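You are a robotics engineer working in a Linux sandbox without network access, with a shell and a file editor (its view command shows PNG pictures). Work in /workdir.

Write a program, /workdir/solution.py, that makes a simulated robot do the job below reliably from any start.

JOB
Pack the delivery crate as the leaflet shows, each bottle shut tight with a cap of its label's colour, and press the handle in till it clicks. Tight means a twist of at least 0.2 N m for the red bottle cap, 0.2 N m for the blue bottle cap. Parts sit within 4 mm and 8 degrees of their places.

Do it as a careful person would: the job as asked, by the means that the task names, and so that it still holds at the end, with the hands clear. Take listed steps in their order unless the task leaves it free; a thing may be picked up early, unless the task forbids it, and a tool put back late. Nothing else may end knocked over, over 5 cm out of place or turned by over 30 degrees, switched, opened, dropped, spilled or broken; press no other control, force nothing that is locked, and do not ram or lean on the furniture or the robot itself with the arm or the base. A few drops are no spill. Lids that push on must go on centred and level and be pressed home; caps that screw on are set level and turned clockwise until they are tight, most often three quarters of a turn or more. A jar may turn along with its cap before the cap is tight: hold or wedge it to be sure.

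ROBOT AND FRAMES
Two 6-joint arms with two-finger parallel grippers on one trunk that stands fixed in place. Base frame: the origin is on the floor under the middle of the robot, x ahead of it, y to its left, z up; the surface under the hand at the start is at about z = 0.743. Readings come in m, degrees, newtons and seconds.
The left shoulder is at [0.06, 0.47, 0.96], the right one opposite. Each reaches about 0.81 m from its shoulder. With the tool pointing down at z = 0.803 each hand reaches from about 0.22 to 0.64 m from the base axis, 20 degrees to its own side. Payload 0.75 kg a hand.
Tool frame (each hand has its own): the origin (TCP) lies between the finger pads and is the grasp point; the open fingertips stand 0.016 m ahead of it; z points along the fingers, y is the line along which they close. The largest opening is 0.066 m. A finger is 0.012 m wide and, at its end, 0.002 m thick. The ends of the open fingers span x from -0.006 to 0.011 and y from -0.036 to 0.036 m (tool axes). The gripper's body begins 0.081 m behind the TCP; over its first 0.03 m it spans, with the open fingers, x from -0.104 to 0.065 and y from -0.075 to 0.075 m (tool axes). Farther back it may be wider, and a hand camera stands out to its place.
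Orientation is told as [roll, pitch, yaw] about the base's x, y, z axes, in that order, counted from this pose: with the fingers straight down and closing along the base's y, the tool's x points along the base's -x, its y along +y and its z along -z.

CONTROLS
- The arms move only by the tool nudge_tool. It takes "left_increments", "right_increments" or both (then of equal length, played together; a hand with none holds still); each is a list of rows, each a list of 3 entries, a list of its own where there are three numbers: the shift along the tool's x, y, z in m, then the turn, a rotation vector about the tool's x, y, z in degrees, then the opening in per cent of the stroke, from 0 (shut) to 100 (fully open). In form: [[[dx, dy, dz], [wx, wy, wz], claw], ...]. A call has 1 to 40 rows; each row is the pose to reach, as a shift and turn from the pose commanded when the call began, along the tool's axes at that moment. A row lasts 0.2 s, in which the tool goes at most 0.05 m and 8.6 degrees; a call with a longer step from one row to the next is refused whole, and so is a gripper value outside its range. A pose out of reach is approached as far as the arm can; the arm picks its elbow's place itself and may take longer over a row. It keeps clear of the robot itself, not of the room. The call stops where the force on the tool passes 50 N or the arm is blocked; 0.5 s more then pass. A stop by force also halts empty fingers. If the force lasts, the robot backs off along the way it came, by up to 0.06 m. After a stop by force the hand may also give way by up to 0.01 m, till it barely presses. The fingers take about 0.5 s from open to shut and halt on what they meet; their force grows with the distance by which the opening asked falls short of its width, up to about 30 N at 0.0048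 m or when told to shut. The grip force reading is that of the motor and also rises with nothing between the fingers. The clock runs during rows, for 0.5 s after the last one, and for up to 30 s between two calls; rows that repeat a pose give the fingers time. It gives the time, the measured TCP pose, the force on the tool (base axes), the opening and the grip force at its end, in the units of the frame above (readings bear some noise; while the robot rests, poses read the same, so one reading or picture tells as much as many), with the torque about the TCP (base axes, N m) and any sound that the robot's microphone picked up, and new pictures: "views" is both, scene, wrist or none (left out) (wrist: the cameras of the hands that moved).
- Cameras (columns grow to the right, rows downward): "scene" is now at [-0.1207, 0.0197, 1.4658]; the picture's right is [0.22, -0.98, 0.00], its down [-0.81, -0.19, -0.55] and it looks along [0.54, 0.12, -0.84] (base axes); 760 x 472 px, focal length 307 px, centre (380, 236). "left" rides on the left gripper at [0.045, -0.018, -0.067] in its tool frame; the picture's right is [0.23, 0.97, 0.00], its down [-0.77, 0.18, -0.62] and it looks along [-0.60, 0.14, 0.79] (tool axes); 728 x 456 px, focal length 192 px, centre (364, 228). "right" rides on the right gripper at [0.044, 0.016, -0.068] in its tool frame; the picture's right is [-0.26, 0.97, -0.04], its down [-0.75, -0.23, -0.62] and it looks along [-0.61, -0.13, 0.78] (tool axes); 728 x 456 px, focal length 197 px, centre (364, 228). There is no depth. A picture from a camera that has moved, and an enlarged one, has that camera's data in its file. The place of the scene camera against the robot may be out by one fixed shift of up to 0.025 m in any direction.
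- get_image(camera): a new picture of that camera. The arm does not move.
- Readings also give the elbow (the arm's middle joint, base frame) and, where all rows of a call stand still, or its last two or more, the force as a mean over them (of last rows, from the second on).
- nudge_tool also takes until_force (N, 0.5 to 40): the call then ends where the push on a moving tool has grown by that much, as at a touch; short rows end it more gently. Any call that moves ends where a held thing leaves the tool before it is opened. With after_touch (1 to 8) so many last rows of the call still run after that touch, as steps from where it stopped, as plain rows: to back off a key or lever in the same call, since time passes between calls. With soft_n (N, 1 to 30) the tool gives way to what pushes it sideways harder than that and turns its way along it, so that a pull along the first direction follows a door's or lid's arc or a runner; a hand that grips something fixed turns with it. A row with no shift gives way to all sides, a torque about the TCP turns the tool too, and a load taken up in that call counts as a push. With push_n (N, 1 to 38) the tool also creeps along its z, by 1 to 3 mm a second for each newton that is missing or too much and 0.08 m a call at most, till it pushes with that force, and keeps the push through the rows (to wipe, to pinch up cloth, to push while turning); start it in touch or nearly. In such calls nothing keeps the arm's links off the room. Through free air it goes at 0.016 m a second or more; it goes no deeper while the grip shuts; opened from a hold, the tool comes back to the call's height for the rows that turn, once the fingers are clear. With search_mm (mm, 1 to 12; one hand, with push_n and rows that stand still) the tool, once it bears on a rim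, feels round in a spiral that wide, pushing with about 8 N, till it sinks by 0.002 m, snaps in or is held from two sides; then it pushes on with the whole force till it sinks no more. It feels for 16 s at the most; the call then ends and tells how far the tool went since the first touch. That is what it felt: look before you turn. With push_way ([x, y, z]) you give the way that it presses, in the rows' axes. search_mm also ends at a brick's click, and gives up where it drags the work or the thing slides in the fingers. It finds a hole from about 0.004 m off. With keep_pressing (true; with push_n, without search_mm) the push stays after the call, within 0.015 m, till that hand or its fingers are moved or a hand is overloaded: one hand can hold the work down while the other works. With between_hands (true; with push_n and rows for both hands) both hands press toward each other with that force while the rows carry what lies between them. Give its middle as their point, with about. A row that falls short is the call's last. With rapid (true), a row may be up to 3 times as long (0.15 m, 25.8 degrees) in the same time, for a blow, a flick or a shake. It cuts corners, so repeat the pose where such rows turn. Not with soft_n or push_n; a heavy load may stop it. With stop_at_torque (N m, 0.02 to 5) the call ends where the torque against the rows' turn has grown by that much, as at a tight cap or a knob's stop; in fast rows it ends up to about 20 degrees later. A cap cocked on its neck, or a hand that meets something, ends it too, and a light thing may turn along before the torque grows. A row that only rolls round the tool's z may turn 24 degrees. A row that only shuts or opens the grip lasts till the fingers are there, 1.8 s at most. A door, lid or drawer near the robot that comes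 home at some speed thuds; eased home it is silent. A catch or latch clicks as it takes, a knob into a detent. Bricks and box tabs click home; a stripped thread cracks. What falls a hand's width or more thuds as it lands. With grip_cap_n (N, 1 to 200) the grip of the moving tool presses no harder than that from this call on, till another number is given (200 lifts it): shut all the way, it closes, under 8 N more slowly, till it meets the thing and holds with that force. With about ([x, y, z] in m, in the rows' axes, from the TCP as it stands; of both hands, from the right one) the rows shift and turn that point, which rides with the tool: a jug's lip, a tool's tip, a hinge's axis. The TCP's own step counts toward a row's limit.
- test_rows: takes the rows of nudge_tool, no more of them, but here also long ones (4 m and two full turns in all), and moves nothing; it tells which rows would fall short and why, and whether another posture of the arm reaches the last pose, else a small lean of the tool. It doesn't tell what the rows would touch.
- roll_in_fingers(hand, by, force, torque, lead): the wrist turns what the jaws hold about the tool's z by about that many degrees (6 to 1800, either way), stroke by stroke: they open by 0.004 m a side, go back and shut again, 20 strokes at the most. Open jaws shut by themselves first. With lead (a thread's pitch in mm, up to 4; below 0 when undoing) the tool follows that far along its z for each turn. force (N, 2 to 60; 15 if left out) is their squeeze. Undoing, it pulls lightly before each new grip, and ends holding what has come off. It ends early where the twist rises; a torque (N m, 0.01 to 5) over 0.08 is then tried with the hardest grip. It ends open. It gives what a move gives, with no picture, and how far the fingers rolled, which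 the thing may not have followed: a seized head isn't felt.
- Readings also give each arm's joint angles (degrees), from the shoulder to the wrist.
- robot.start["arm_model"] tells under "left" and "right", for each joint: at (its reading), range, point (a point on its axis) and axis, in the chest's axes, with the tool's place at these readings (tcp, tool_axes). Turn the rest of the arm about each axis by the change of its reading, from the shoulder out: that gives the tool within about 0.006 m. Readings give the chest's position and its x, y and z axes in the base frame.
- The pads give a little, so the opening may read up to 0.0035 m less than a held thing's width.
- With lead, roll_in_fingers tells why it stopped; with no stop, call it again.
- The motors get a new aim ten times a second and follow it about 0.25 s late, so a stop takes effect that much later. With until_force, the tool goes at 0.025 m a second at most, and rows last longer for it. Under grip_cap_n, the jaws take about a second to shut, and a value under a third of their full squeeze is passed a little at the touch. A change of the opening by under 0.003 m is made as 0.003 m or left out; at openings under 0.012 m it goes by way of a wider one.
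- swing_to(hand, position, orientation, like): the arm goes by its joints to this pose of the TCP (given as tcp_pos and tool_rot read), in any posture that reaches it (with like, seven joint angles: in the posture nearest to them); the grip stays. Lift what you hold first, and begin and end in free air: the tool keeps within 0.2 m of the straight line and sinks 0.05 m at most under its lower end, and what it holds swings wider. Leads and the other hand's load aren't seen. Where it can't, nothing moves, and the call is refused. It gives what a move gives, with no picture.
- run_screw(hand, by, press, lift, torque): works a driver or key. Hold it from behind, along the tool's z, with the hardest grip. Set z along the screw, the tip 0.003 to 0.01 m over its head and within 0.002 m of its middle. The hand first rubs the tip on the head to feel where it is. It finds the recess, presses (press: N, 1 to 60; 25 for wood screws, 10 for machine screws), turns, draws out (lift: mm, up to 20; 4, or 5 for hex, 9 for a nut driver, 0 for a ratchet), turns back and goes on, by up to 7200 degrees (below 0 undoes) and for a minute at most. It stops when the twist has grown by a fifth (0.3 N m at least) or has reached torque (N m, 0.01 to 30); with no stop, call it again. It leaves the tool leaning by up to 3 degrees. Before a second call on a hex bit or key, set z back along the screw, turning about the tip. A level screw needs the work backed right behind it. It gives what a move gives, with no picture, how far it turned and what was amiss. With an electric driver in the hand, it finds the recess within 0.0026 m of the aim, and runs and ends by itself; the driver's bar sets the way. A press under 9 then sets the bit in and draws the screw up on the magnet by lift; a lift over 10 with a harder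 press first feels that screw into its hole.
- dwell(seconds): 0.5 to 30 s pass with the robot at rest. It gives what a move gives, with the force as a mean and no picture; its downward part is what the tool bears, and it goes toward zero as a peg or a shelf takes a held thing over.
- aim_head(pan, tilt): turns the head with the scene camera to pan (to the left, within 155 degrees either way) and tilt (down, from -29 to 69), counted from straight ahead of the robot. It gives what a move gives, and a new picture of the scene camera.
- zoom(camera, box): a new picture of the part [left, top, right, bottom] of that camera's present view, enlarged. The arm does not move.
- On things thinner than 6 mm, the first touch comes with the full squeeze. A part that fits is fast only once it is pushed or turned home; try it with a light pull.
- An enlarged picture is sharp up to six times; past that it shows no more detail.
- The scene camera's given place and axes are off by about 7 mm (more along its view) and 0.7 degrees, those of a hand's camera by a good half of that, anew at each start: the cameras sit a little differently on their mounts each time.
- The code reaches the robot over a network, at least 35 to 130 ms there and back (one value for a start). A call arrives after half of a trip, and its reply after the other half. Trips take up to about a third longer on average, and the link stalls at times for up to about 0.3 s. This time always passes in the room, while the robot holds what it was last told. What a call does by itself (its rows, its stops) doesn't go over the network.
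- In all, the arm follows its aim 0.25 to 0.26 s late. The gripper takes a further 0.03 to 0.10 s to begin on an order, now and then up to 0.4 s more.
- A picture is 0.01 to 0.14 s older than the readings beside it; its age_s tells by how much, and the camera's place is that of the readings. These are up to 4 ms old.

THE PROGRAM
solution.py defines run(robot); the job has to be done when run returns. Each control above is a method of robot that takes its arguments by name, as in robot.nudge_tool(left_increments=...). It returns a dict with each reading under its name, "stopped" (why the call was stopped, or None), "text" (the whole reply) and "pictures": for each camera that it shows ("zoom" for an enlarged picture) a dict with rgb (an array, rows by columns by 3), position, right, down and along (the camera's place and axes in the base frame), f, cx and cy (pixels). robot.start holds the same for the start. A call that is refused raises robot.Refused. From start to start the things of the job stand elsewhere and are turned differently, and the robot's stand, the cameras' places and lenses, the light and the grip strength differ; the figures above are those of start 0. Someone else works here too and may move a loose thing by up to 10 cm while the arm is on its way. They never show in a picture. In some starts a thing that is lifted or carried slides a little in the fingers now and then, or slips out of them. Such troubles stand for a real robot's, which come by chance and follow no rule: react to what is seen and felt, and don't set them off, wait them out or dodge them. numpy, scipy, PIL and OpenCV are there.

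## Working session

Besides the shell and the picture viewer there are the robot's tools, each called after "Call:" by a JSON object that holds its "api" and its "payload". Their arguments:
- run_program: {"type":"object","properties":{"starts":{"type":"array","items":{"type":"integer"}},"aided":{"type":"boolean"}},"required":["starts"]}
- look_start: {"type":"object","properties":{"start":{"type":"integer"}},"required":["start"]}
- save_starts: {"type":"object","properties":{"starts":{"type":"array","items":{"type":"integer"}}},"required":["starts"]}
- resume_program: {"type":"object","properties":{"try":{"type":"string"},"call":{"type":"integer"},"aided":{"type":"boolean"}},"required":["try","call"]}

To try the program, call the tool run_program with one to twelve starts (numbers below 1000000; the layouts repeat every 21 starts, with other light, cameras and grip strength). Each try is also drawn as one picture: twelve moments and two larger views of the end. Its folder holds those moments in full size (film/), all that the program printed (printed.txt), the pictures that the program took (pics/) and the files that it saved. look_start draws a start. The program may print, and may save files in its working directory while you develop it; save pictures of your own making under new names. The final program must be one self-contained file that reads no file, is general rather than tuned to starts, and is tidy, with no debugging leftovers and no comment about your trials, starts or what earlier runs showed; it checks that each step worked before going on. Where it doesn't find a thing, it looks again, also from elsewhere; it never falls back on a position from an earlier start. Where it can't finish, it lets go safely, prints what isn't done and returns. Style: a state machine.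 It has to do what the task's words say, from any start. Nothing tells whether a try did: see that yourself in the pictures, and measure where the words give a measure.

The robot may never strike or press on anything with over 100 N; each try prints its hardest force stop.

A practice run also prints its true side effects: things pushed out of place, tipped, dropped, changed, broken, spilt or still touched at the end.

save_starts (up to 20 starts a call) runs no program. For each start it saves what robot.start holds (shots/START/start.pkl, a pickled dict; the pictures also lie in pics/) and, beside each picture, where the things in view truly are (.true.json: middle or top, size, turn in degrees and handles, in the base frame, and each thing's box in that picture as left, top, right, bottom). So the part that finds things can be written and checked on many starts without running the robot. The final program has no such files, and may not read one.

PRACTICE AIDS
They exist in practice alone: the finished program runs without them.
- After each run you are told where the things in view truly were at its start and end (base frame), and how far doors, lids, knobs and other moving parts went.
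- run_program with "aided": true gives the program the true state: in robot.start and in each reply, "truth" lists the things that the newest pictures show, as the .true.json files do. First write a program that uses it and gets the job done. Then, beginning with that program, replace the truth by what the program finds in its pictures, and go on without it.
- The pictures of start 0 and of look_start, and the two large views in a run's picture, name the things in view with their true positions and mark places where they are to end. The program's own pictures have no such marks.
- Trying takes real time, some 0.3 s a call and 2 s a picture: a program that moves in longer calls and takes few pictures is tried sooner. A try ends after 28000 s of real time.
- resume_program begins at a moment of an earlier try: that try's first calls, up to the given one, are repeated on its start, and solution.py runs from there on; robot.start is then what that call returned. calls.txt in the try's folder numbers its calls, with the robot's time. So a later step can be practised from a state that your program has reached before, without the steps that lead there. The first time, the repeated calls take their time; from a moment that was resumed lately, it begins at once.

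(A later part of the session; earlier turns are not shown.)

```bash
cd /workdir && cat src/vision.py
```

```text
# ---------------------------------------------------------------- frames and pictures

class Frame:
    """A pose T in its parent's frame (in the base frame if it has no parent)."""

    def __init__(self, T, parent=None):
        self.T, self.parent = T, parent

    @property
    def pose(self):
        return self.T if self.parent is None else self.parent.pose @ self.T

    def put(self, T, parent=None):
        """Set the pose in the base frame, and ride on parent from now on."""
        self.T, self.parent = (T if parent is None else inverse(parent.pose) @ T), parent

    def rides_on(self, frame):
        return self is frame or (self.parent is not None and self.parent.rides_on(frame))


class Body(Frame):
    def __init__(self, shape, T, parent=None, scale=1.0):
        super().__init__(T, parent)
        self.shape, self.scale = shape, scale

    def point(self, local):
        return apply(self.pose, np.asarray(local) * self.scale)

    @property
    def middle(self):
        return self.point(self.shape.middle)

    @property
    def radius(self):
        return self.shape.radius * self.scale

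    @property
    def skin(self):
        return self.point(self.shape.skin)

    def distance(self, points, far=0.03):
        """How far each point lies outside of the body, at least; no more than far is told."""
        shape, local = self.shape, apply(inverse(self.pose), points) / self.scale
        near = np.all((local > shape.low - far) & (local < shape.high + far), axis=1)
        result = np.full(len(local), far)
        if near.any():
            heights = np.maximum.reduceat(shape.normals @ local[near].T - shape.offsets[:, None], shape.first_faces)
            result[near] = np.minimum(far, self.scale * heights.min(0))
        return result

    def gap(self, other, far=0.03):
        if norm(self.middle - other.middle) > self.radius + other.radius + far:
            return far
        return min(self.distance(other.skin, far).min(), other.distance(self.skin, far).min())

    def overlaps(self, other):
        return self.gap(other) < -2 * MM or any(a.distance(b.point(b.shape.core)).min() < 0 for a, b in ((self, other), (other, self)))


# Each colour is a stretch between two points (log red/green, log blue/green), from shade to full light.
HUES = {GREEN: ((-0.14, -0.16), (-0.22, -0.20)), WOOD: ((0.12, -0.27), (0.28, -0.40)),
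        RED: ((0.62, -0.05), (1.50, 0.0)), BLUE: ((-0.30, 0.36), (-0.65, 0.80)),
        CYAN: ((-0.36, 0.08), (-0.75, 0.14)), BROWN: ((0.30, -0.21), (0.46, -0.30)),
        GREY: ((0.0, 0.05), (0.02, -0.05)), YELLOW: ((0.05, -0.70), (0.35, -1.40))}


def colour_table():
    grid = np.stack(np.meshgrid(*[np.linspace(-2, 2, 201)] * 2, indexing="ij"), axis=-1)
    gaps = []
    for a, b in np.array([HUES[c] for c in range(len(HUES))]):
        along = np.clip((grid - a) @ (b - a) / ((b - a) @ (b - a)), 0, 1)
        gaps.append(np.linalg.norm(grid - a - along[..., None] * (b - a), axis=-1))
    weights = np.exp((np.min(gaps, axis=0) - np.array(gaps)) / 0.04)
    shares = weights / weights.sum(0)
    shares[WOOD] += 0.6 * shares[BROWN]
    return np.concatenate([shares, 1 - shares[[GREEN]], np.ones_like(shares[:1]), np.zeros_like(shares[:2])]).astype(np.float32)


COLOUR_TABLE = colour_table()


def chroma(rgb):
    logs = np.log(rgb + 5.0)
    return logs[..., 0] - logs[..., 1], logs[..., 2] - logs[..., 1]


def camera_pose(data):
    axes = np.c_[data["right"], data["down"], data["along"]]
    return pose(data["position"], Rotation.from_matrix(axes).as_matrix())


class Picture:
    """A picture taken from the frame eye, with the robot's parts where they were at the time."""

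    def __init__(self, data, eye, gains, robot_parts):
        self.eye, self.robot_parts, self.f = eye, robot_parts, data["f"]
        self.centre = np.array([data["cx"], data["cy"]]) - 0.5
        self.rgb = cv2.GaussianBlur(data["rgb"].astype(np.float32) * np.float32(gains), (0, 0), 0.7)
        self.size = np.array(self.rgb.shape[1::-1])
        self.level = float(np.percentile(self.rgb[::8, ::8, 1], 85))
        self.maps = {}

    def colour_cast(self, table):
        """The gains that give the table its usual green."""
        points = np.array(list(itertools.product(np.linspace(0.25, 0.7, 30), np.linspace(-0.5, 0.5, 60), [table])))
        eye = self.eye.pose[:3, 3]
        pixels, depth = self.project(points)
        rgb = self.sample(pixels[self.contains(pixels) & (depth > 0) & (cast(eye, points - eye, self.robot_parts)[1] < 0)])
        hues = np.stack(chroma(rgb[rgb[:, 1] > 0.4 * self.level]), axis=1)
        peak = np.median(hues, axis=0)
        for share in (70, 50, 50):
            gaps = np.linalg.norm(hues - peak, axis=1)
            peak = np.median(hues[gaps <= np.percentile(gaps, share)], axis=0)
        red, blue = np.mean(HUES[GREEN], axis=0) - peak
        return np.exp([red, 0, blue])

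    def project(self, points):
        local = apply(inverse(self.eye.pose), points)
        depth = local[..., 2]
        return self.centre + self.f * local[..., :2] / np.maximum(depth, 1e-3)[..., None], depth

    def rays(self, pixels):
        """Directions whose length along the camera's axis is one."""
        flat = (np.asarray(pixels, float) - self.centre) / self.f
        return np.concatenate([flat, np.ones(flat.shape[:-1] + (1,))], axis=-1) @ self.eye.pose[:3, :3].T

    def on_level(self, pixels, z):
        eye, rays = self.eye.pose[:3, 3], self.rays(pixels)
        return eye + rays * ((z - eye[2]) / np.minimum(rays[..., 2], -1e-3))[..., None]

    def contains(self, pixels, margin=3):
        return np.all((pixels > margin) & (pixels < self.size - 1 - margin), axis=-1)

    def may_show(self, body):
        pixels, depth = self.project(body.point(body.shape.corners))
        return depth.max() > 0 and np.all(pixels.max(0) > 0) and np.all(pixels.min(0) < self.size)

    def sample(self, pixels):
        flat = np.asarray(pixels, np.float32).reshape(-1, 2)
        rows = np.resize(flat, (len(flat) // 1024 + 1, 1024, 2))
        values = cv2.remap(self.rgb, rows, None, cv2.INTER_LINEAR, borderMode=cv2.BORDER_REPLICATE)
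        return values.reshape(-1, 3)[:len(flat)].reshape(np.shape(pixels)[:-1] + (3,))

    def likeness(self, rgb, colour):
        """From 0 to 1, how much these values look like that colour (one, or one for each)."""
        a, b = (np.clip((c + 2) * 50 + 0.5, 0, 200).astype(int) for c in chroma(rgb))
        share = COLOUR_TABLE[colour, a, b]
        light = rgb.max(-1) / self.level
        black = np.maximum(share * np.clip((0.8 - light) / 0.25, 0, 1), np.clip((0.4 - light) / 0.15, 0, 1))
        return np.where(colour >= BLACK, black, share)

    def mask(self, colour):
        return cv2.blur(self.likeness(self.rgb, colour).astype(np.float32), (3, 3)) > 0.45

    def cells(self, pixels):
        return tuple(np.clip(pixels[..., k] + 0.5, 0, self.size[k] - 1).astype(int) for k in (1, 0))

    def outside_of(self, colour, pixels):
        """How many pixels these lie outside of that colour's patches; below zero inside."""
        if colour not in self.maps:
            inside = self.mask(colour).astype(np.uint8)
            outer, inner = (cv2.distanceTransform(m, cv2.DIST_L2, 3) for m in (1 - inside, inside))
            self.maps[colour] = np.clip(np.round(outer - inner), -120, 120).astype(np.int8)
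        return self.maps[colour][self.cells(pixels)].astype(np.float32)

    def off_edge(self, pixels, normals):
        """How many pixels these lie from an edge that faces their way."""
        if "edges" not in self.maps:
            grey = np.sqrt(self.rgb.max(-1) / self.level) * 400
            du, dv = (cv2.Sobel(grey, cv2.CV_32F, *order) for order in ((1, 0), (0, 1)))
            edges, facing = cv2.Canny(du.astype(np.int16), dv.astype(np.int16), 50, 110) > 0, np.arctan2(dv, du)
            gaps = [cv2.distanceTransform(np.uint8(~edges | (abs(wrap(facing - k * math.pi / 8, math.pi)) > 0.4)), cv2.DIST_L2, 3)
                    for k in range(8)]
            self.maps["edges"] = np.minimum(gaps, 120).astype(np.uint8)
        facing = np.round(np.arctan2(normals[:, 1], normals[:, 0]) * 8 / math.pi).astype(int) % 8
        return self.maps["edges"][(facing, *self.cells(pixels))].astype(np.float32)

    def patches(self, colour, scene):
        """The pixels of each patch of that colour which the scene's bodies do not account for."""
        mask = self.mask(colour)[::2, ::2]
        pixels = np.argwhere(mask)[:, ::-1] * 2
        taken = np.zeros_like(mask)
        taken[mask] = np.isin(cast(self.eye.pose[:3, 3], self.rays(pixels), scene)[2], (colour, BROWN, OPAQUE))
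        left = mask & ~ndimage.binary_dilation(taken, iterations=2)
        labels, count = ndimage.label(ndimage.binary_dilation(left))
        return [np.argwhere((labels == k) & left)[:, ::-1] * 2 for k in np.flatnonzero(np.bincount(labels[left]) > 12)]


def cast(eye, rays, bodies):
    """What each ray meets first: how far (in ray lengths), which body, its colour and normal there."""
    count = len(rays)
    depth, owner = np.full(count, np.inf), np.full(count, -1)
    colour, normal = np.full(count, GREEN), np.tile(Z, (count, 1))
    ways = unit(rays)
    bodies = bodies if count else []

    def passing(offset, radius, directions):
        if norm(offset) <= radius:
            return np.arange(len(directions))
        return np.flatnonzero(directions @ offset > math.sqrt(offset @ offset - radius ** 2))

    for index, body in enumerate(bodies):
        near = passing(body.middle - eye, body.shape.radius * body.scale, ways)
        if not len(near):
            continue
        T = body.pose
        origin = (eye - T[:3, 3]) @ T[:3, :3] / body.scale
        local, local_ways = rays[near] @ T[:3, :3] / body.scale, ways[near] @ T[:3, :3]
        for solid in body.shape.solids:
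            some = passing(solid.middle - origin, solid.radius, local_ways)
            if solid.colour == CLEAR or not len(some):
                continue
            slope = local[some] @ solid.normals.T + 1e-12
            reach = (solid.offsets - solid.normals @ origin) / slope
            entries = np.where(slope < 0, reach, -np.inf)
            entry = entries.max(1)
            rows = near[some]
            hit = (entry > 0) & (entry < np.where(slope > 0, reach, np.inf).min(1)) & (entry < depth[rows])
            rows = rows[hit]
            depth[rows], owner[rows], colour[rows] = entry[hit], index, solid.colour
            normal[rows] = solid.normals[entries[hit].argmax(1)] @ T[:3, :3].T
    return depth, owner, colour, normal


# ---------------------------------------------------------------- fitting shapes to edges

class Outline:
    """The points on a body's edges that a picture should show, with what lies on either side."""

    def __init__(self, body, picture, others, most=500):
        self.body, self.picture = body, picture
        bodies = [body] + [b for b in others + picture.robot_parts if b is not body]
        eye, axes = picture.eye.pose[:3, 3], body.pose[:3, :3]
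        trace = body.shape.trace[:None if picture.may_show(body) else 0]
        points = body.point(trace[:, 0])
        way, n1, n2 = (trace[:, k] @ axes.T for k in (1, 2, 3))
        seen1, seen2 = (((eye - points) * n).sum(1) > 0 for n in (n1, n2))
        pixels, depth = picture.project(points)
        sharp = (n1 * n2).sum(1) < 0.85
        rows = np.flatnonzero(((seen1 != seen2) | (sharp & seen1)) & (depth > 0.02) & picture.contains(pixels))
        rows = rows[np.unique(np.round(pixels[rows] / 2.5), axis=0, return_index=True)[1]]
        points, pixels, depth = points[rows], pixels[rows], depth[rows]
        along = unit(picture.project(points + way[rows] * 1e-4)[0] - pixels)
        across = np.stack([along[:, 1], -along[:, 0]], axis=1)
        probes = np.concatenate([pixels - 1.3 * across, pixels + 1.3 * across, pixels])
        far, owner, colour, normal = (v.reshape((3, len(rows)) + v.shape[1:]) for v in cast(eye, picture.rays(probes), bodies))
        own = body.shape.trace_colour[rows]
        fits = (owner[:2] == 0) & (colour[:2] == own)
        gap = np.where(fits, np.abs(np.minimum(far[:2], 9) - depth), 99)
        inner, each = gap.argmin(0), np.arange(len(rows))
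        outer = 1 - inner
        beyond = colour[outer, each]
        rise = normal[inner, each, 2] - normal[outer, each, 2]
        bent = (normal[0] * normal[1]).sum(1) < 0.85
        keep = (fits.any(0) & (far[2] > depth - 0.7 * MM) & (beyond != OPAQUE)
                & ((beyond != own) | (bent & (own < BLACK)))
                & ((owner[outer, each] == 0) | (far[outer, each] > depth - 1.5 * MM)))
        keep = np.flatnonzero(keep)
        self.length = len(keep)
        keep = keep[np.linspace(0, len(keep) - 1, min(most, len(keep))).astype(int)]
        self.local, self.colour = trace[rows[keep], 0], own[keep]
        self.outward = (across * np.where(inner == 0, 1, -1)[:, None])[keep]
        self.border = (beyond != own)[keep]
        self.brighter = (1 * (rise > 0.6) - ((rise < -0.6) & (far[outer, each] < depth + 8 * MM)))[keep]

    def match(self, reach):
        """For each point the likeliest edge within reach pixels: how far out it lies, and how sure it is."""
        picture = self.picture
        pixels = picture.project(self.body.point(self.local))[0]
        steps = np.arange(-math.ceil(reach) - 3, math.ceil(reach) + 4)
        line = pixels[:, None] + steps[:, None] * self.outward[:, None]
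        along = self.outward[:, None, ::-1] * (1, -1)
        profile = sum(picture.sample(line + k * along) for k in (-1.5, 0, 1.5)) / 3
        change = (profile[:, 2:] - profile[:, :-2]) / np.sqrt((profile[:, 1:-1].max(-1, keepdims=True) + 15) * picture.level)
        slope = np.linalg.norm(change, axis=-1)
        before, here, after = slope[:, 1:-3], slope[:, 2:-2], slope[:, 3:-1]
        like = picture.likeness(profile, self.colour[:, None])
        inside, outside = np.maximum(like[:, 1:-5], like[:, :-6]), np.minimum(like[:, 5:-1], like[:, 6:])
        right_way = change.sum(-1)[:, 2:-2] * self.brighter[:, None] <= 0
        sure = np.where(self.border[:, None], inside * np.maximum(1 - outside, 0.25), inside * right_way)
        sure = sure * np.clip((here - 0.025) / 0.06, 0, 1) * ((here >= before) & (here > after))
        best = (sure * here ** 0.3 / (1 + (steps[3:-3] / reach) ** 2)).argmax(1)
        a, b, c, sure = (v[np.arange(len(best)), best] for v in (before, here, after, sure))
        return steps[3:-3][best] + 0.5 * (a - c) / np.minimum(a - 2 * b + c, -1e-6) * (sure > 0), sure

    def nearness(self, points, blur):
        """For sets of trial places of the points: from 0 to 1, how well they follow the picture's edges."""
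        picture = self.picture
        pixels = picture.project(points)[0]
        miss = picture.off_edge(pixels, self.outward)
        for colour in set(self.colour):
            rows = (self.colour == colour) & self.border
            buried = -picture.outside_of(colour, pixels[:, rows] + 1.5 * self.outward[rows])
            miss[:, rows] = np.clip(buried, 0, 2 * miss[:, rows] + 1.5)
            rows = self.colour == colour
            miss[:, rows] += np.maximum(0, picture.outside_of(colour, pixels[:, rows] - 1.5 * self.outward[rows]))
        return np.where(picture.contains(pixels, 0), blur / (blur + miss), 0.3).mean(-1)

    def agreement(self, slack=0.6 * MM):
        """The share of the outline that the picture bears out."""
        if not len(self.local):
            return 0.0
        depth = self.picture.project(self.body.point(self.local))[1]
        tolerance = 1.0 + slack * self.picture.f / depth
        offset, sure = self.match(float(np.median(tolerance)) + 0.5)
        weight = np.where(self.border, 1.0, 0.5)
        return float(weight @ ((np.abs(offset) < tolerance) & (sure > 0.2)) / weight.sum())


class Unknown:
    """A frame that a fit may move. The columns of spread are the steps (base axes, about pivot) of one sigma."""

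    def __init__(self, frame, spread, pivot=None):
        spread = np.asarray(spread, float)
        spread = np.diag(spread)[:, spread > 0] if spread.ndim == 1 else spread.copy()
        if pivot is not None:
            spread[:3] += np.cross(spread[3:].T, frame.pose[:3, 3] - pivot).T
        self.frame, self.start = frame, frame.T
        self.spread = self.outer_axes().T @ spread
        self.value = np.zeros(spread.shape[1])

    def outer_axes(self):
        parent = self.frame.parent
        return np.eye(6) if parent is None else np.kron(np.eye(2), parent.pose[:3, :3])

    def set(self, value):
        self.value = value
        self.frame.T = nudged(self.start, self.spread @ value)

    def effect(self, outline, points, pull):
        sign = int(outline.body.rides_on(self.frame)) - int(outline.picture.eye.rides_on(self.frame))
        if not sign:
            return np.zeros((len(points), len(self.value)))
        return sign * np.c_[pull, np.cross(points - self.frame.pose[:3, 3], pull)] @ self.outer_axes() @ self.spread


class UnknownScale:
    """The common size of some bodies."""

    def __init__(self, bodies, spread):
        self.bodies, self.spread, self.start, self.value = bodies, spread, bodies[0].scale, np.zeros(1)

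    def set(self, value):
        self.value = value
        for body in self.bodies:
            body.scale = self.start * math.exp(self.spread * value[0])

    def effect(self, outline, points, pull):
        growth = ((points - outline.body.pose[:3, 3]) * pull).sum(1, keepdims=True)
        return growth * self.spread * (outline.body in self.bodies)


class UnknownLinkage:
    """The errors of an arm, seen from its hand's frames at some joint angles."""

    def __init__(self, linkage, postures):
        self.linkage, self.postures, self.value = linkage, postures, linkage.errors / linkage.SPREAD
        self.slopes = {hand: np.transpose([step_to(linkage.tool(q), linkage.tool(q, linkage.errors + 0.01 * e)) * 100
                                           for e in np.diag(linkage.SPREAD)]) for hand, q in postures}

    def set(self, value):
        self.value, self.linkage.errors = value, value * self.linkage.SPREAD
        for hand, q in self.postures:
            hand.T = self.linkage.tool(q)

    def effect(self, outline, points, pull):
        hand = outline.picture.eye.parent
        if hand not in self.slopes:
            return np.zeros((len(points), len(self.value)))
        return -np.c_[pull, np.cross(points - hand.T[:3, 3], pull)] @ self.slopes[hand]

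    def follow_hands(self):
        """Take the errors that explain best where the hands' frames stand now."""
        weight = 1 / loose(4 * MM, 0.5 * DEG)
        J = np.vstack([self.slopes[hand] * weight[:, None] for hand, _ in self.postures])
        miss = np.concatenate([step_to(self.linkage.tool(q), hand.T) * weight for hand, q in self.postures])
        self.set(self.value + np.linalg.solve(J.T @ J + np.eye(len(self.value)), J.T @ miss - self.value))


def loose(shift, turn):
    return np.array([shift] * 3 + [turn] * 3)


def sliding(shift, turn, rise=0.0):
    return np.array([shift, shift, rise, 0, 0, turn])


def fit(pictures, bodies, unknowns, scene, reaches=(6, 4, 2.5, 1.5, 1), most=400):
    """Move the unknowns till the bodies' edges lie on the pictures' edges, seeking reaches mm around.

    Gives the covariance of the unknowns' values."""
    ends = np.cumsum([len(u.value) for u in unknowns])
    normal = np.eye(ends[-1])
    for reach in reaches:
        matches = []
        for picture, body in itertools.product(pictures, bodies):
            outline = Outline(body, picture, scene, most)
            if len(outline.local) < 8:
                continue
            pixels, depth = picture.project(body.point(outline.local))
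            fineness = picture.f / np.median(depth) * MM
            radius = float(np.clip(reach * max(fineness, picture.f / 200), 2, 30))
            offset, sure = outline.match(radius)
            sure = sure * np.where(outline.border, 1.0, 0.6 if reach < 3 else 0.15)
            sure *= min(1.0, 20 / len(sure)) / (0.5 ** 2 + (0.3 * fineness) ** 2)
            matches.append((outline, pixels + offset[:, None] * outline.outward, sure, radius))
        for tighten in (1.0, 0.6, 0.4, 0.3):
            values = np.concatenate([u.value for u in unknowns])
            normal, right = np.eye(len(values)), -values
            for outline, targets, sure, radius in matches:
                picture = outline.picture
                points = outline.body.point(outline.local)
                pixels, depth = picture.project(points)
                miss = ((targets - pixels) * outline.outward).sum(1)
                inward = -((pixels - picture.centre) * outline.outward).sum(1)
                pull = np.c_[outline.outward * picture.f, inward] / depth[:, None] @ picture.eye.pose[:3, :3].T
                J = np.hstack([u.effect(outline, points, pull) for u in unknowns])
                weight = sure / (1 + (miss / max(0.8, radius * tighten)) ** 2) ** 2 / max(1.0, reach / 2) ** 2
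                normal += J.T @ (J * weight[:, None])
                right += J.T @ (miss * weight)
            values = values + np.linalg.solve(normal, right)
            for unknown, value in zip(unknowns, np.split(values, ends[:-1])):
                unknown.set(value)
    return np.linalg.inv(normal)


def seek(frame, spread, pictures, bodies, scene, count=1200, pivot=None):
    """Move a frame to where the bodies follow the pictures' edges best, trying steps of about that spread."""
    outlines = [Outline(body, picture, scene, 60) for picture in pictures for body in bodies]
    outlines = [o for o in outlines if o.length > 5]
    weights = np.sqrt([o.length for o in outlines])
    random, best = np.random.default_rng(0), np.zeros((1, 6))
    pivot = frame.pose[:3, 3] if pivot is None else pivot
    spread = np.diag(spread) if np.ndim(spread) == 1 else spread
    for width, blur in ((1.0, 8), (0.5, 5), (0.25, 3), (0.12, 2), (0.06, 2)):
        values = np.vstack([best, best[random.integers(len(best), size=count)] + width * random.normal(size=(count, 6))])
        steps = values @ spread.T
        turns, shifts = Rotation.from_rotvec(steps[:, 3:]).as_matrix(), steps[:, None, :3]
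        score = -0.002 * (values ** 2 * spread.any(0)).sum(1)
        if frame in bodies:
            core = (frame.point(frame.shape.core) - pivot) @ turns.transpose(0, 2, 1) + shifts + pivot
            for other in scene:
                if other is not frame and STAND not in (other.shape, frame.shape):
                    score -= other.distance(core.reshape(-1, 3), 3 * MM).reshape(len(core), -1).min(1) < 2 * MM
        for outline, weight in zip(outlines, weights):
            points = outline.body.point(outline.local) - pivot
            points = points @ turns.transpose(0, 2, 1) + shifts if outline.body.rides_on(frame) else (points - shifts) @ turns
            score += outline.nearness(points + pivot, blur) * weight / weights.sum()
        best = values[np.argsort(-score)[:round(20 * width ** 0.5)]]
    frame.put(nudged(pose(pivot), spread @ best[0]) @ shifted(frame.pose, -pivot), frame.parent)
    return score.max()


def support(body, pictures, scene):
    """The share of a body's outline that the pictures bear out, and how many of its points they should show."""
    outlines = [Outline(body, picture, scene, 200) for picture in pictures]
    length = sum(o.length for o in outlines)
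    return sum(o.agreement() * o.length for o in outlines) / max(1, length), length


def sharpest(pictures, point, count=4):
    """The pictures that show a point best."""
    def worth(picture):
        eye, (pixel, depth) = picture.eye.pose[:3, 3], picture.project(point)
        shown = depth > 0 and picture.contains(pixel) and cast(eye, (point - eye)[None], picture.robot_parts)[0][0] > 1
        return shown * picture.f / norm(point - eye)

    return [picture for picture in sorted(pictures, key=worth)[-count:] if worth(picture)]


def hunt(shape, rest, scale, table, view, pictures, scene):
    """Where a thing of that shape may rest on the table, going by the patches of a view: (support, body), the best first."""
    found, size = [], 2 * shape.radius * scale
    marked = shape.trace[shape.trace_colour == shape.colour, 0]
    mark = (marked.min(0) + marked.max(0)) / 2 * scale
    height = table.T[2, 3] + (rest @ mark)[2] - (shape.corners @ rest[2]).min() * scale + 4 * MM * (shape in DIVIDERS)
    turns = 16 if rest[2, 2] < 0.5 else math.ceil(16 / (shape.symmetry or 16))
    for patch in view.patches(shape.colour, scene):
        spots = view.on_level(patch, height)
        spot, extent = (spots.min(0) + spots.max(0)) / 2, np.ptp(spots, axis=0).max()
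        if not (0.12 * size < extent < 0.15 + 2 * size and 0.1 < spot[0] < 0.8 and -0.48 < spot[1] < 0.65):
            continue
        trials, witnesses = [], sharpest(pictures, spot)
        seekers = [view] + [p for p in witnesses if p.eye is not view.eye][-2:]
        for yaw in np.arange(turns) * math.pi / 8:
            turn = rot(Z * yaw) @ rest
            body = Body(shape, inverse(table.T) @ pose(spot - turn @ mark, turn), table, scale)
            spread = sliding(0.008 + 0.15 * extent, 9 * DEG * (turns > 1))
            trials.append((seek(body, spread, seekers, [body], scene, 400, spot), body))
        for score, body in sorted(trials, key=lambda trial: -trial[0])[:2]:
            if score > 0.4:
                spread = sliding(0.008, 4 * DEG * (turns > 1), 3 * MM * (shape in DIVIDERS))
                seek(body, spread, seekers, [body], scene, 200, body.middle)
                fit(witnesses, [body], [Unknown(body, spread, body.middle)], scene, (3, 2, 1), 150)
                share, length = support(body, witnesses, scene)
                found.append((share * length / (length + 10), body))
    return sorted(found, key=lambda item: -item[0])
```

```bash
cd /workdir && cat src/arms.py src/workplace.py
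```

```text
# ---------------------------------------------------------------- the robot

STROKE = 0.066
PAD, TIP = np.array([[2.7, 0, 9], [2.7, 0, 16]]) * MM
JOINT_GIVE = np.array([0, 0.24, 0.272, 0.72, 0.72, 0]) * DEG
JOINT_FRICTION = np.array([0.23, 0.19, 0.27, 0.09, 0.14, 0.2]) * DEG
LOAD_FRICTION = np.array([0, 0.117, 0.112, 0, 0, 0]) * DEG
SHOULDER_TORQUE = 8.2


class Setback(Exception):
    """A step did not go as planned."""


def line_between(A, B, stride, turn=5 * DEG):
    """Poses from A (left out) to B, no more than stride and turn apart."""
    step = step_to(A, B)
    count = math.ceil(max(norm(step[:3]) / stride, norm(step[3:]) / turn, 1))
    return [nudged(A, step * k / count) for k in range(1, count + 1)]


class Arm:
    """One arm: where its hand truly is, and moves that make up for the joints' give and friction."""

    def __init__(self, rig, side, start):
        self.rig, self.side = rig, side
        self.shoulder = np.add(start["chest position"], start["arm_model"][side]["point"][1])
        self.linkage, self.trim = Linkage(self.shoulder), np.eye(4)
        self.load = self.commanded = None
        self.opening = STROKE
        self.mount = self.told_mount = inverse(self.pose_in(start)) @ camera_pose(start["pictures"][side])
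        inward = -np.sign(self.shoulder[1])
        self.home = joints_for(self.shoulder, pose(self.shoulder + (0.28, 0.08 * inward, 0.13), tool_axes(60 * DEG * inward, 42 * DEG)))
        self.read(start)

    def pose_in(self, reply):
        return tool_pose(reply[self.side + "_tcp_pos"], reply[self.side + "_tool_rot"])

    def read(self, reply):
        self.width, self.posture = reply[self.side + "_grip_width"], reply[self.side + "_joint angles"]
        self.force, self.moment = (np.array(reply[self.side + name]) for name in ("_ft_force", "_moment"))
        self.note_pose(self.pose_in(reply))

    def note_pose(self, reading):
        """New frames for the hand and its camera; earlier pictures keep the old ones."""
        self.q = joints_for(self.shoulder, reading)
        self.hand = Frame(self.tool(self.q))
        self.eye = Frame(self.mount, self.hand)
        if self.load:
            self.load.parent = self.hand

    @property
    def twist(self):
        """The torque against a clockwise turn about the upright, as the wrist's last joint feels it."""
        along = forward(self.shoulder, self.q)[0][:3, 2]
        return self.moment @ along / along[2]

    @property
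    def at_home(self):
        return np.abs(self.q - self.home).max() < 3 * DEG

    def tool(self, q):
        return self.linkage.tool(q) @ self.trim

    def joints(self, T):
        return self.linkage.joints(T @ inverse(self.trim))

    def gripper(self, hand, width):
        return ([Body(FINGERS[s], pose(Y * s * width / 2), hand) for s in (-1, 1)]
                + [Body(PALM, np.eye(4), hand), Body(LENS_HOUSING, self.mount, hand)])

    def limbs(self, q):
        _, axes, points = forward(self.linkage.base, q + self.linkage.errors[:6])
        ways = unit(points[2:4] - points[1:3])
        return [Body(LIMB, pose(joint, np.c_[np.cross(axes[1], way), axes[1], way])) for joint, way in zip(points[1:3], ways)]

    def parts(self):
        return self.gripper(self.hand, self.width) + self.limbs(self.q)

    def torques(self, q, press=0.0):
        """What the joints bear at q, while the hand presses down with so many newtons."""
        T, axes, points = forward(self.shoulder, q)
        carried = (self.load.shape.mass * self.load.scale ** 3 if self.load else 0) - press / 9.81
        masses = ((1, 0.50, 0.3 * points[1] + 0.7 * points[2]), (2, 0.46, 0.38 * points[2] + 0.62 * points[3]),
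                  (5, 0.47, points[3] + 0.095 * T[:3, 2]), (5, carried, apply(T, PAD)))
        return sum(9.81 * mass * (np.cross(Z, place - points) * axes).sum(1) * (np.arange(6) <= last)
                   for last, mass, place in masses)

    def aim(self, q, ways=0, press=0.0):
        """The pose to command so that joints which move those ways come to rest at q."""
        torque = self.torques(q, press)
        friction = JOINT_FRICTION + LOAD_FRICTION * np.abs(torque)
        return forward(self.shoulder, q - JOINT_GIVE * torque + friction * ways)[0]

    def paced(self, path):
        """The path with more rows where the shoulder lifts near its limit, as it stalls there in haste."""
        for a, b in zip([self.q] + path, path):
            stride = max(0.5, 1.5 * (SHOULDER_TORQUE - self.torques(a)[1])) * DEG
            yield from np.linspace(a, b, 1 + max(1, math.ceil((a[1] - b[1]) / stride)))[1:]

    def relax(self):
        """Command the pose where the arm is, so that it presses on nothing and its command is known."""
        aim = self.aim(self.q)
        self.rig.call("swing_to", hand=self.side, position=aim[:3, 3].tolist(), orientation=tool_angles(aim).tolist(), like=list(self.posture))
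        self.commanded = aim

    def send(self, aims, **options):
        """Command these poses, a row each. Gives the last reply."""
        if self.commanded is None:
            self.relax()
        aims = [T for A, B in zip([self.commanded] + aims, aims) for T in line_between(A, B, 0.048, 8.3 * DEG)]
        for part in np.array_split(np.array(aims), math.ceil(len(aims) / 28)):
            steps = [step_to(np.eye(4), inverse(self.commanded) @ T) for T in part]
            claw = float(np.clip(100 * self.opening / STROKE, 0, 100))
            rows = [[step[:3].round(6).tolist(), (step[3:] / DEG).round(4).tolist(), claw] for step in steps]
            reply = self.rig.call("nudge_tool", **{self.side + "_increments": rows}, **options)
            self.commanded = None if reply["stopped"] else part[-1]
            if reply["stopped"]:
                raise Setback(f"the {self.side} arm was stopped: {reply['stopped']}")
        return reply

    def follow(self, path, press=0.0, **options):
        """Go through these joint angles, a row each, while the downward push grows to press."""
        aims, ways, turning, path = [], np.zeros(6), self.q, list(self.paced(path))
        for k, q in enumerate(path, 1):
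            moved = (np.abs(q - turning) > 0.06 * DEG) | ((q - turning) * ways > 0)
            ways, turning = np.where(moved, np.sign(q - turning), ways), np.where(moved, q, turning)
            aims.append(self.aim(q, ways, press * k / len(path)))
        return self.send(aims, **options)

    def glide(self, *poses, speed=0.1, **options):
        """Move the hand along straight lines through these poses."""
        line = [T for A, B in zip((self.hand.T,) + poses, poses) for T in line_between(A, B, 0.2 * speed)]
        return self.follow([self.joints(T) for T in line], **options)

    def sweep(self, start, end, stride=0.035):
        """Joint angles from start (left out) to end, about a stride of the hand apart."""
        steps = [jacobian(self.shoulder, start + (end - start) * t) @ (end - start) for t in (0, 0.5, 1)]
        count = math.ceil(max(max(norm(step[:3]), 0.33 * norm(step[3:])) for step in steps) / stride + 1e-6)
        return [start + (end - start) * k / count for k in range(1, count + 1)]

    def swing(self, start, end, stride=0.035):
        """Like sweep, but the wrist rises plumb and the hand turns about the upright; None where the joints cannot."""
        A, B = self.tool(start), self.tool(end)
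        wrists = [apply(T, -HAND * Z) - self.shoulder for T in (A, B)]
        first, last = (np.array([math.hypot(x, y), math.atan2(y, x), z]) for x, y, z in wrists)
        _, _, z, w = Rotation.from_matrix(B[:3, :3] @ A[:3, :3].T).as_quat()
        rough = (end - start) @ (1, 0, 0, 0, 0, -1)
        turn = rough + wrap(2 * math.atan2(z, w) - rough)
        tip = rotvec(rot(-Z * turn) @ B[:3, :3] @ A[:3, :3].T)
        poses = []
        for share in np.linspace(0, 1, len(self.sweep(start, end, stride)) + 1):
            radius, heading, height = first + (last - first) * share
            R = rot(Z * turn * share) @ rot(tip * share) @ A[:3, :3]
            poses.append(pose(self.shoulder + rot(Z * heading) @ (radius, 0, height) + R[:, 2] * HAND, R))
        path = self.joints(np.array(poses))
        within = np.all((path > JOINT_LOW - 4 * DEG) & (path < JOINT_HIGH + 4 * DEG))
        return list(path[1:]) if within and np.abs(np.diff(path, axis=0)).max() < 12 * stride else None

    def set_jaws(self, opening):
        self.opening = opening
        if self.commanded is None:
            self.relax()
        self.send([self.commanded] * 2)
        return self.width

    def lean(self, force):
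        self.send([self.aim(self.q, 0, force)] * 2)


class Rig:
    """The robot: its two arms and three cameras."""

    def __init__(self, robot):
        self.robot = robot
        self.left, self.right = self.arms = [Arm(self, side, robot.start) for side in ("left", "right")]
        self.platform = Body(PLATFORM, np.eye(4))
        self.lenses = dict(robot.start["pictures"])
        self.head = Frame(camera_pose(self.lenses["scene"]))
        self.gains = dict.fromkeys(self.lenses, np.ones(3))
        self.settled, self.clicked = True, False

    def call(self, control, **arguments):
        try:
            reply = getattr(self.robot, control)(**arguments)
        except self.robot.Refused as refusal:
            raise Setback(f"{control} was refused: {refusal}") from refusal
        self.settled = control not in ("nudge_tool", "swing_to", "aim_head")
        self.clicked |= any(sound in str(reply.get("heard")) for sound in ("snap", "click"))
        if "left_tcp_pos" in reply:
            for arm in self.arms:
                arm.read(reply)
        return reply

    def other(self, arm):
        return self.right if arm is self.left else self.left

    def parts(self):
        return self.left.parts() + self.right.parts() + [self.platform]

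    def aim_head(self, pan, tilt):
        self.lenses["scene"] = self.call("aim_head", pan=pan, tilt=tilt)["pictures"]["scene"]
        self.head = Frame(camera_pose(self.lenses["scene"]))

    def eye(self, arm):
        return arm.eye if arm else self.head

    def shoot(self, arm=None, box=None):
        """A new picture from an arm's camera, else the scene camera's; of a part of its view, if a box is given."""
        camera = arm.side if arm else "scene"
        if not self.settled:
            self.call("dwell", seconds=0.5)
        if box is None:
            data = self.call("get_image", camera=camera)["pictures"][camera]
        else:
            data = self.call("zoom", camera=camera, box=[int(v) for v in box])["pictures"]["zoom"]
        if arm:
            arm.note_pose(camera_pose(data) @ inverse(arm.told_mount))
        return Picture(data, self.eye(arm), self.gains[camera], self.parts())

    def balance(self, arm, table):
        camera = arm.side if arm else "scene"
        self.gains[camera] = self.gains[camera] * self.shoot(arm).colour_cast(table)

    def box_around(self, points, arm=None, most=6.0):
        """The part of a camera's view that holds these points."""
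        lens = self.lenses[arm.side if arm else "scene"]
        size, local = np.array(lens["rgb"].shape[1::-1]), apply(inverse(self.eye(arm).pose), points)
        pixels = np.clip(size / 2 + lens["f"] * local[:, :2] / np.maximum(local[:, 2:], 1e-3), 0, size)
        half = size / 2 * np.clip((np.ptp(pixels, axis=0) / size).max(), 1 / most, 1)
        middle = np.clip((pixels.min(0) + pixels.max(0)) / 2, half, size - half)
        return np.r_[middle - half, middle + half]


# ---------------------------------------------------------------- the workplace

WORK_SPACE = np.array(list(itertools.product((0.19, 0.75), (-0.40, 0.55), (0.73, 0.88))))
# Where the left hand looks around (the right one mirrors it): x, y, z, heading and tilt.
LOOKOUTS = ((0.30, 0.42, 1.02, -35, 0), (0.44, 0.38, 1.00, -105, 0), (0.45, 0.14, 1.00, -140, 0),
            (0.40, 0.04, 1.02, -40, 35), (0.29, 0.06, 1.00, 55, 0), (0.24, 0.24, 1.00, -10, 12))
GROUND_GRID = np.stack(np.meshgrid(np.arange(0, 96), np.arange(-75, 76), indexing="ij"), axis=-1) * 0.01
UPRIGHT, ON_FACE, ON_SIDE = np.eye(3), rot(X * math.pi / 2), rot(Y * math.pi / 2)
FALLEN = {ICE_PACK: [ON_FACE, ON_SIDE], LONG_DIVIDER: [ON_FACE], SHORT_DIVIDER: [ON_FACE], CAP[RED]: [ON_SIDE], CAP[BLUE]: [ON_SIDE]}
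LANDMARKS = {HANDLE: 1, ICE_PACK: 2, BOTTLE[BLUE]: 2, BOTTLE[RED]: 2, CAP[RED]: 2, CAP[BLUE]: 2}
KIT = {CRATE: 1, **LANDMARKS, LONG_DIVIDER: 1, SHORT_DIVIDER: 2, STAND: 1}


class Workplace:
    """What stands where on the table, as the cameras tell it."""

    def __init__(self, rig):
        self.rig, self.table, self.crate, self.things = rig, Frame(pose(Z * 0.74)), None, []
        self.top = self.ground = None

    def overview(self):
        """The scene camera's picture of the whole work space, and its four quarters enlarged."""
        box = self.rig.box_around(WORK_SPACE)
        size = (box[2:] - box[:2]) * 0.54
        corners = itertools.product(*zip(box[:2], box[2:] - size))
        return self.rig.shoot(box=box), [self.rig.shoot(box=np.r_[corner, corner + size]) for corner in corners]

    def tour(self, arm):
        """Take the hand from lookout to lookout, with a picture from each."""
        side = np.sign(arm.shoulder[1])
        for x, y, z, heading, tilt in LOOKOUTS:
            T = pose((x, y * side, z), tool_axes(heading * side * DEG, tilt * DEG))
            arm.follow(arm.sweep(arm.q, joints_for(arm.shoulder, T)))
            yield self.rig.shoot(arm), arm.q
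        arm.follow(arm.sweep(arm.q, arm.home))

    def survey(self):
        """Find everything, and learn how the cameras and arms truly stand."""
        rig = self.rig
        rig.aim_head(5, 50)
        for arm in [None] + rig.arms:
            rig.balance(arm, self.table.T[2, 3])
        overview, tiles = self.overview()
        self.learn(overview, tiles, {arm: list(self.tour(arm)) for arm in rig.arms})

    def learn(self, overview, tiles, tours):
        self.find_crate(overview, tiles)
        for shape in LANDMARKS:
            self.find(shape, overview, tiles, least=0.6)
        views = self.calibrate(tiles, tours)
        self.things = [t for t in self.things if t is self.crate or support(t, sharpest(views, t.middle), self.things)[0] > 0.4]
        for view in [overview] + views:
            for shape in KIT:
                self.find(shape, view, tiles + views)
        for thing in [thing for thing in self.things if thing.shape in DIVIDERS]:
            self.things.remove(thing)
            self.find(thing.shape, overview, tiles + views, support(thing, sharpest(tiles + views, thing.middle), self.things)[0])
            self.things += [thing] * (KIT[thing.shape] - len(self.all_of(thing.shape)))
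        self.map_ground([overview] + views)
        return views

    def find_crate(self, view, pictures):
        crates = [crate for _, crate in hunt(CRATE, UPRIGHT, 1.0, self.table, view, pictures, [])[:3]]
        for crate in crates:
            fit(pictures, [crate], [Unknown(crate, sliding(0.01, 6 * DEG)), UnknownScale([crate], 0.05)], [], (8, 6, 4, 3, 2, 1))
        crates = [crate for crate in crates if support(crate, pictures, [])[0] > 0.5]
        if not crates:
            raise Setback("the crate is not in sight")
        self.crate = max(crates, key=lambda crate: support(crate, pictures, [])[0])
        self.things = [self.crate]

    def all_of(self, shape):
        return [thing for thing in self.things if thing.shape is shape]

    def missing(self):
        return [shape for shape, count in KIT.items() if len(self.all_of(shape)) < count]

    def find(self, shape, view, pictures, least=0.45, fallen=False):
        """Add the missing things of a shape that the view leads to."""
        rests = [ON_FACE if shape is HANDLE else UPRIGHT] + FALLEN.get(shape, []) * fallen
        while shape in self.missing():
            found = [item for rest in rests for item in hunt(shape, rest, self.crate.scale, self.table, view, pictures, self.things)]
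            found = [(share, body) for share, body in found if share > least and self.has_room(body)]
            if not found:
                return
            self.things.append(max(found, key=lambda item: item[0])[1])

    def take_stock(self):
        """Check that the things on the table stand where they stood, and strike off those that are gone."""
        rig = self.rig
        views = [rig.shoot(box=rig.box_around(WORK_SPACE))] + [self.steadied(rig.shoot(arm)) for arm in rig.arms]
        for thing in [thing for thing in self.things if thing.parent is self.table]:
            share, length = support(thing, views, self.things)
            if length > 20 and share < 0.55:
                closer = [self.close_up(None, thing)] + views[1:]
                if thing is self.crate:
                    self.track_crate(closer)
                elif self.refit(thing, sliding(4 * MM, 5 * DEG), closer) < 0.4 and support(thing, closer, self.things)[1] > 30:
                    self.things.remove(thing)

    def track_crate(self, pictures):
        """Follow the crate if it has been pushed or turned."""
        for spread in (sliding(5 * MM, 4 * DEG), sliding(0.02, 8 * DEG)):
            share, length = support(self.crate, pictures, self.things)
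            if length > 100 and share < 0.5:
                self.refit(self.crate, spread, pictures)

    def search(self, farther):
        """Seek the missing things from where the cameras are, or farther, from the lookouts."""
        overview, tiles = self.overview()
        tours = [self.tour(arm) if farther else [(self.rig.shoot(arm), arm.q)] for arm in self.rig.arms]
        views = [self.steadied(view) for tour in tours for view, _ in tour]
        for least, view, shape in itertools.product((0.7, 0.5)[:1 + farther], [overview] + views, self.missing()):
            self.find(shape, view, tiles + views, least, fallen=True)

    def steadied(self, view):
        """A hand's view, with the hand fitted to the things that it shows."""
        things = [thing for thing in self.things if thing.rides_on(self.table)]
        fit([view], things, [Unknown(view.eye.parent, loose(1.2 * MM, 0.25 * DEG))], self.things, (4, 2, 1), 100)
        return view

    def has_room(self, body):
        return not any(body.overlaps(thing) for thing in self.things if {thing.shape, body.shape} - set(DIVIDERS) != {STAND})

    def locate_camera(self, arm, views):
        """Find the hand camera's place from the fingers, which alone stay sharp in a blend of its views."""
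        blend = {**self.rig.lenses[arm.side], "rgb": np.mean([view.rgb / view.level for view in views], axis=0) * 130}
        picture, fingers = Picture(blend, arm.eye, 1, []), arm.parts()[:2]
        seek(arm.eye, loose(3 * MM, 0), [picture], fingers, fingers)
        fit([picture], fingers, [Unknown(arm.eye, loose(4 * MM, 0.2 * DEG))], fingers, (4, 2, 1, 1))
        arm.mount = arm.eye.T
        for view in views:
            view.eye.T = arm.mount

    def agreement(self, picture):
        outlines = [Outline(thing, picture, self.things, 150) for thing in self.things]
        return sum(o.agreement() * o.length for o in outlines) / (sum(o.length for o in outlines) + 20)

    def align(self, view):
        """Move a view's hand till the things lie where the view shows them; tells whether they do."""
        hand, start = view.eye.parent, view.eye.parent.T
        for shift, count in ((0.012, 1200), (0.02, 4000)):
            hand.T = start
            seek(hand, loose(shift, 3 * DEG), [view], self.things, self.things, count, apply(start, -HAND * Z))
            fit([view], self.things, [Unknown(hand, loose(0.015, 3 * DEG))], self.things, (6, 4, 2, 1), 150)
            if self.agreement(view) > 0.5:
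                return True
        return False

    def calibrate(self, tiles, tours):
        """Fit the arms' errors, the scene camera, the table and the things to all views at once."""
        rig, views, linkages, offsets = self.rig, [], [], []
        for arm, tour in tours.items():
            self.locate_camera(arm, [view for view, _ in tour])
            tour = [(view, q) for view, q in tour if self.align(view)]
            if len(tour) < 3:
                raise Setback(f"the {arm.side} hand's views do not match the scene")
            views += [view for view, _ in tour]
            linkages.append(UnknownLinkage(arm.linkage, [(view.eye.parent, q) for view, q in tour]))
            offsets += [apply(arm.tool(q), -HAND * Z) - apply(view.eye.parent.T, -HAND * Z) for view, q in tour]
        for frame in [rig.head, self.table] + [view.eye.parent for view in views]:
            frame.T = shifted(frame.T, np.median(offsets, axis=0))
        for linkage in linkages:
            linkage.follow_hands()
        wobbles = [Unknown(view.eye, loose(0.4 * MM, 0.1 * DEG)) for view in views]
        for reaches in ((8, 6, 4), (3, 2, 1, 1)):
            unknowns = [Unknown(rig.head, loose(0.015, 1 * DEG)), Unknown(self.table, np.r_[0.01 * Z, 0, 0, 0]),
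                        UnknownScale(self.things, 0.02)] + [Unknown(thing, sliding(5 * MM, 3 * DEG)) for thing in self.things]
            fit(tiles + views, self.things, unknowns + linkages + wobbles, self.things, reaches, 120)
        for arm in rig.arms:
            arm.hand.T = arm.tool(arm.q)
        return views

    def map_ground(self, views):
        """Note how high the strange things reach: those that hide the table and are no part of the kit."""
        def sights(places, height):
            points = np.c_[places, np.full(len(places), self.table.T[2, 3] + height)]
            green, strange = np.zeros((2, len(points)), int)
            for view in views:
                eye, (pixels, depth) = view.eye.pose[:3, 3], view.project(points)
                rows = np.flatnonzero(view.contains(pixels) & (depth > 0.05) & (unit(points - eye)[:, 2] < -0.3))
                rows = rows[cast(eye, points[rows] - eye, self.things + view.robot_parts)[1] < 0]
                off_green = view.outside_of(GREEN, pixels[rows])
                green[rows] += off_green < -1
                strange[rows] += off_green > 1
            return green, strange

        places = GROUND_GRID.reshape(-1, 2)
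        green, strange = sights(places, 0)
        self.top = ndimage.binary_fill_holes(ndimage.binary_opening(green.reshape(GROUND_GRID.shape[:2]) > 0))
        beyond_edge = self.top.cumsum(0).ravel() > 0
        covered = np.flatnonzero((strange > 4 * green) & (beyond_edge | (np.abs(places[:, 1]) > 0.58)))
        heights = np.zeros(len(places))
        for height in np.arange(0.015, 0.3, 0.015):
            heights[covered] = height
            green, strange = sights(places[covered], height)
            covered = covered[strange > 6 * green]
        self.ground = ndimage.grey_opening(heights.reshape(self.top.shape), 3)

    def cells(self, points):
        return np.round((points[..., :2] - GROUND_GRID[0, 0]) / 0.01).astype(np.int32).clip(0, np.array(self.ground.shape, np.int32) - 1)

    def above_ground(self, points):
        return points[:, 2] - self.table.T[2, 3] - self.ground[tuple(self.cells(points).T)]

    def free_spots(self, thing, point, around, count=150):
        """Some frames in which a thing could rest on the table as it does now, with a point of it around there; and how crowded each is."""
        taken = np.uint8(~self.top | (self.ground > 0) | (GROUND_GRID[..., 0] < 0.2))
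        for other in self.things:
            if other is not thing:
                cv2.fillConvexPoly(taken, cv2.convexHull(self.cells(other.skin)[:, ::-1].copy()), 1)
        room, random = ndimage.distance_transform_edt(1 - taken) * 0.01, np.random.default_rng(0)
        rest, spots, rooms = self.laid_down(thing), [], []
        rest = shifted(rest, -apply(rest, point * thing.scale) * (1, 1, 0))
        for x, y, yaw in random.normal((*around, 0), (0.09, 0.1, 9), (8000, 3)):
            T = upright(x, y, 0, yaw) @ rest
            gap = room[tuple(self.cells(apply(T, thing.shape.skin[::3] * thing.scale)).T)].min()
            if gap > 0.015 and len(spots) < count:
                spots.append(Frame(inverse(self.table.T) @ T, self.table))
                rooms.append(gap)
        return spots, 3 * np.exp(-np.array(rooms) / 0.025)

    def crate_shifts(self):
        """The frames that the crate can be pushed to, none of them far."""
        spots = []
        for heading in range(0, 360, 20):
            for distance in (0.01, 0.02, 0.03, 0.04):
                moved = Body(CRATE, shifted(self.crate.T, rot(Z * heading * DEG) @ X * distance), self.table, self.crate.scale)
                if min(moved.gap(thing) for thing in self.obstacles(self.crate)) < 8 * MM:
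                    break
                spots.append(moved)
        return spots

    def laid_down(self, thing):
        """The nearest pose in which a thing rests flat on the table."""
        T = thing.pose
        k = np.abs(T[2, :3]).argmax()
        up = T[:3, k] * np.sign(T[2, k])
        R = rot(unit(np.cross(up, Z)) * math.acos(min(1.0, up[2]))) @ T[:3, :3]
        x, y, _ = thing.middle - R @ thing.shape.middle * thing.scale
        return pose((x, y, self.table.T[2, 3] - (thing.shape.corners @ R[2]).min() * thing.scale), R)

    def clearance(self, movers, obstacles, far=0.02):
        """The least gap between some bodies and the obstacles or the ground."""
        gaps = [self.above_ground(mover.skin).min() for mover in movers]
        middles, radii = np.array([o.middle for o in obstacles]), np.array([o.radius for o in obstacles])
        for mover in movers if min(gaps) > 0 else ():
            near = np.linalg.norm(middles - mover.middle, axis=1) < radii + mover.radius + far
            gaps += [mover.gap(obstacle, far) for obstacle in itertools.compress(obstacles, near)]
        return min(gaps + [far])

    def obstacles(self, *ignored):
        return [thing for thing in self.things if thing not in ignored] + [self.rig.platform]

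    def close_up(self, watcher, *things):
        points = np.vstack([thing.point(thing.shape.corners) + 0.02 * way for thing in things for way in (X, -X, Y, -Y)])
        return self.rig.shoot(watcher, self.rig.box_around(points, watcher))

    def look(self, arm, *things):
        """Pictures from the two other cameras, enlarged on these things, and from the hand's own."""
        return [self.close_up(watcher, *things) for watcher in (None, self.rig.other(arm))] + [self.rig.shoot(arm)]

    def freedom(self, thing, spread):
        """A spread in base axes and its pivot; that of a held thing is given in its hand's axes, about the pads."""
        for arm in self.rig.arms:
            if thing is arm.load:
                return np.kron(np.eye(2), arm.hand.T[:3, :3]) * spread, apply(arm.hand.T, PAD)
        return np.diag(spread), thing.middle

    def refit(self, thing, spread, pictures):
        """Fit a thing to the pictures, seeking it farther around if need be. Gives how well they bear it out."""
        def rated(handicap):
            share, length = support(thing, pictures, self.things)
            return share - handicap * (1 + 60 / (length + 1)), share, thing.T

        trials = [rated(0.01)]
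        fit(pictures, [thing], [Unknown(thing, *self.freedom(thing, spread))], self.things, (4, 2, 1, 1), 250)
        trials.append(rated(0))
        if trials[-1][1] < 0.7:
            thing.T = trials[0][2]
            wide, pivot = self.freedom(thing, 2.5 * spread)
            seek(thing, wide, pictures, [thing], self.things, 800, pivot)
            fit(pictures, [thing], [Unknown(thing, *self.freedom(thing, spread))], self.things, (3, 2, 1), 250)
            trials.append(rated(0.08))
        _, share, thing.T = max(trials, key=lambda trial: trial[0])
        return share

    def sight(self, arm, thing, spread, *beside):
        """Look at a thing: fit the hands to the things around it, then the thing itself. Gives how well it shows."""
        pictures = self.look(arm, thing, *beside)
        if beside:
            self.track_crate(pictures[:2])
        around = [other for other in self.things if other is not thing and other.rides_on(self.table) and other.shape not in DIVIDERS]
        around = sorted(around, key=lambda other: norm(other.middle - thing.middle) - 2 * other.radius)[:6]
        unknowns = [Unknown(picture.eye.parent, loose(1.2 * MM, 0.25 * DEG)) for picture in pictures if picture.eye.parent]
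        unknowns += [Unknown(other, sliding(2 * MM, 1 * DEG) if other in beside else sliding(0.4 * MM, 0.4 * DEG))
                     for other in around if other.parent is self.table]
        fit(pictures, around, unknowns, self.things, (4, 2, 1), 200)
        if self.refit(thing, spread, pictures) > 0.45:
            fit(pictures, around + [thing], unknowns + [Unknown(thing, *self.freedom(thing, 0.5 * spread))], self.things, (3, 1.5, 1), 200)
        arm.trim = inverse(arm.linkage.tool(arm.q)) @ arm.hand.T
        return support(thing, pictures, self.things)[0]
```

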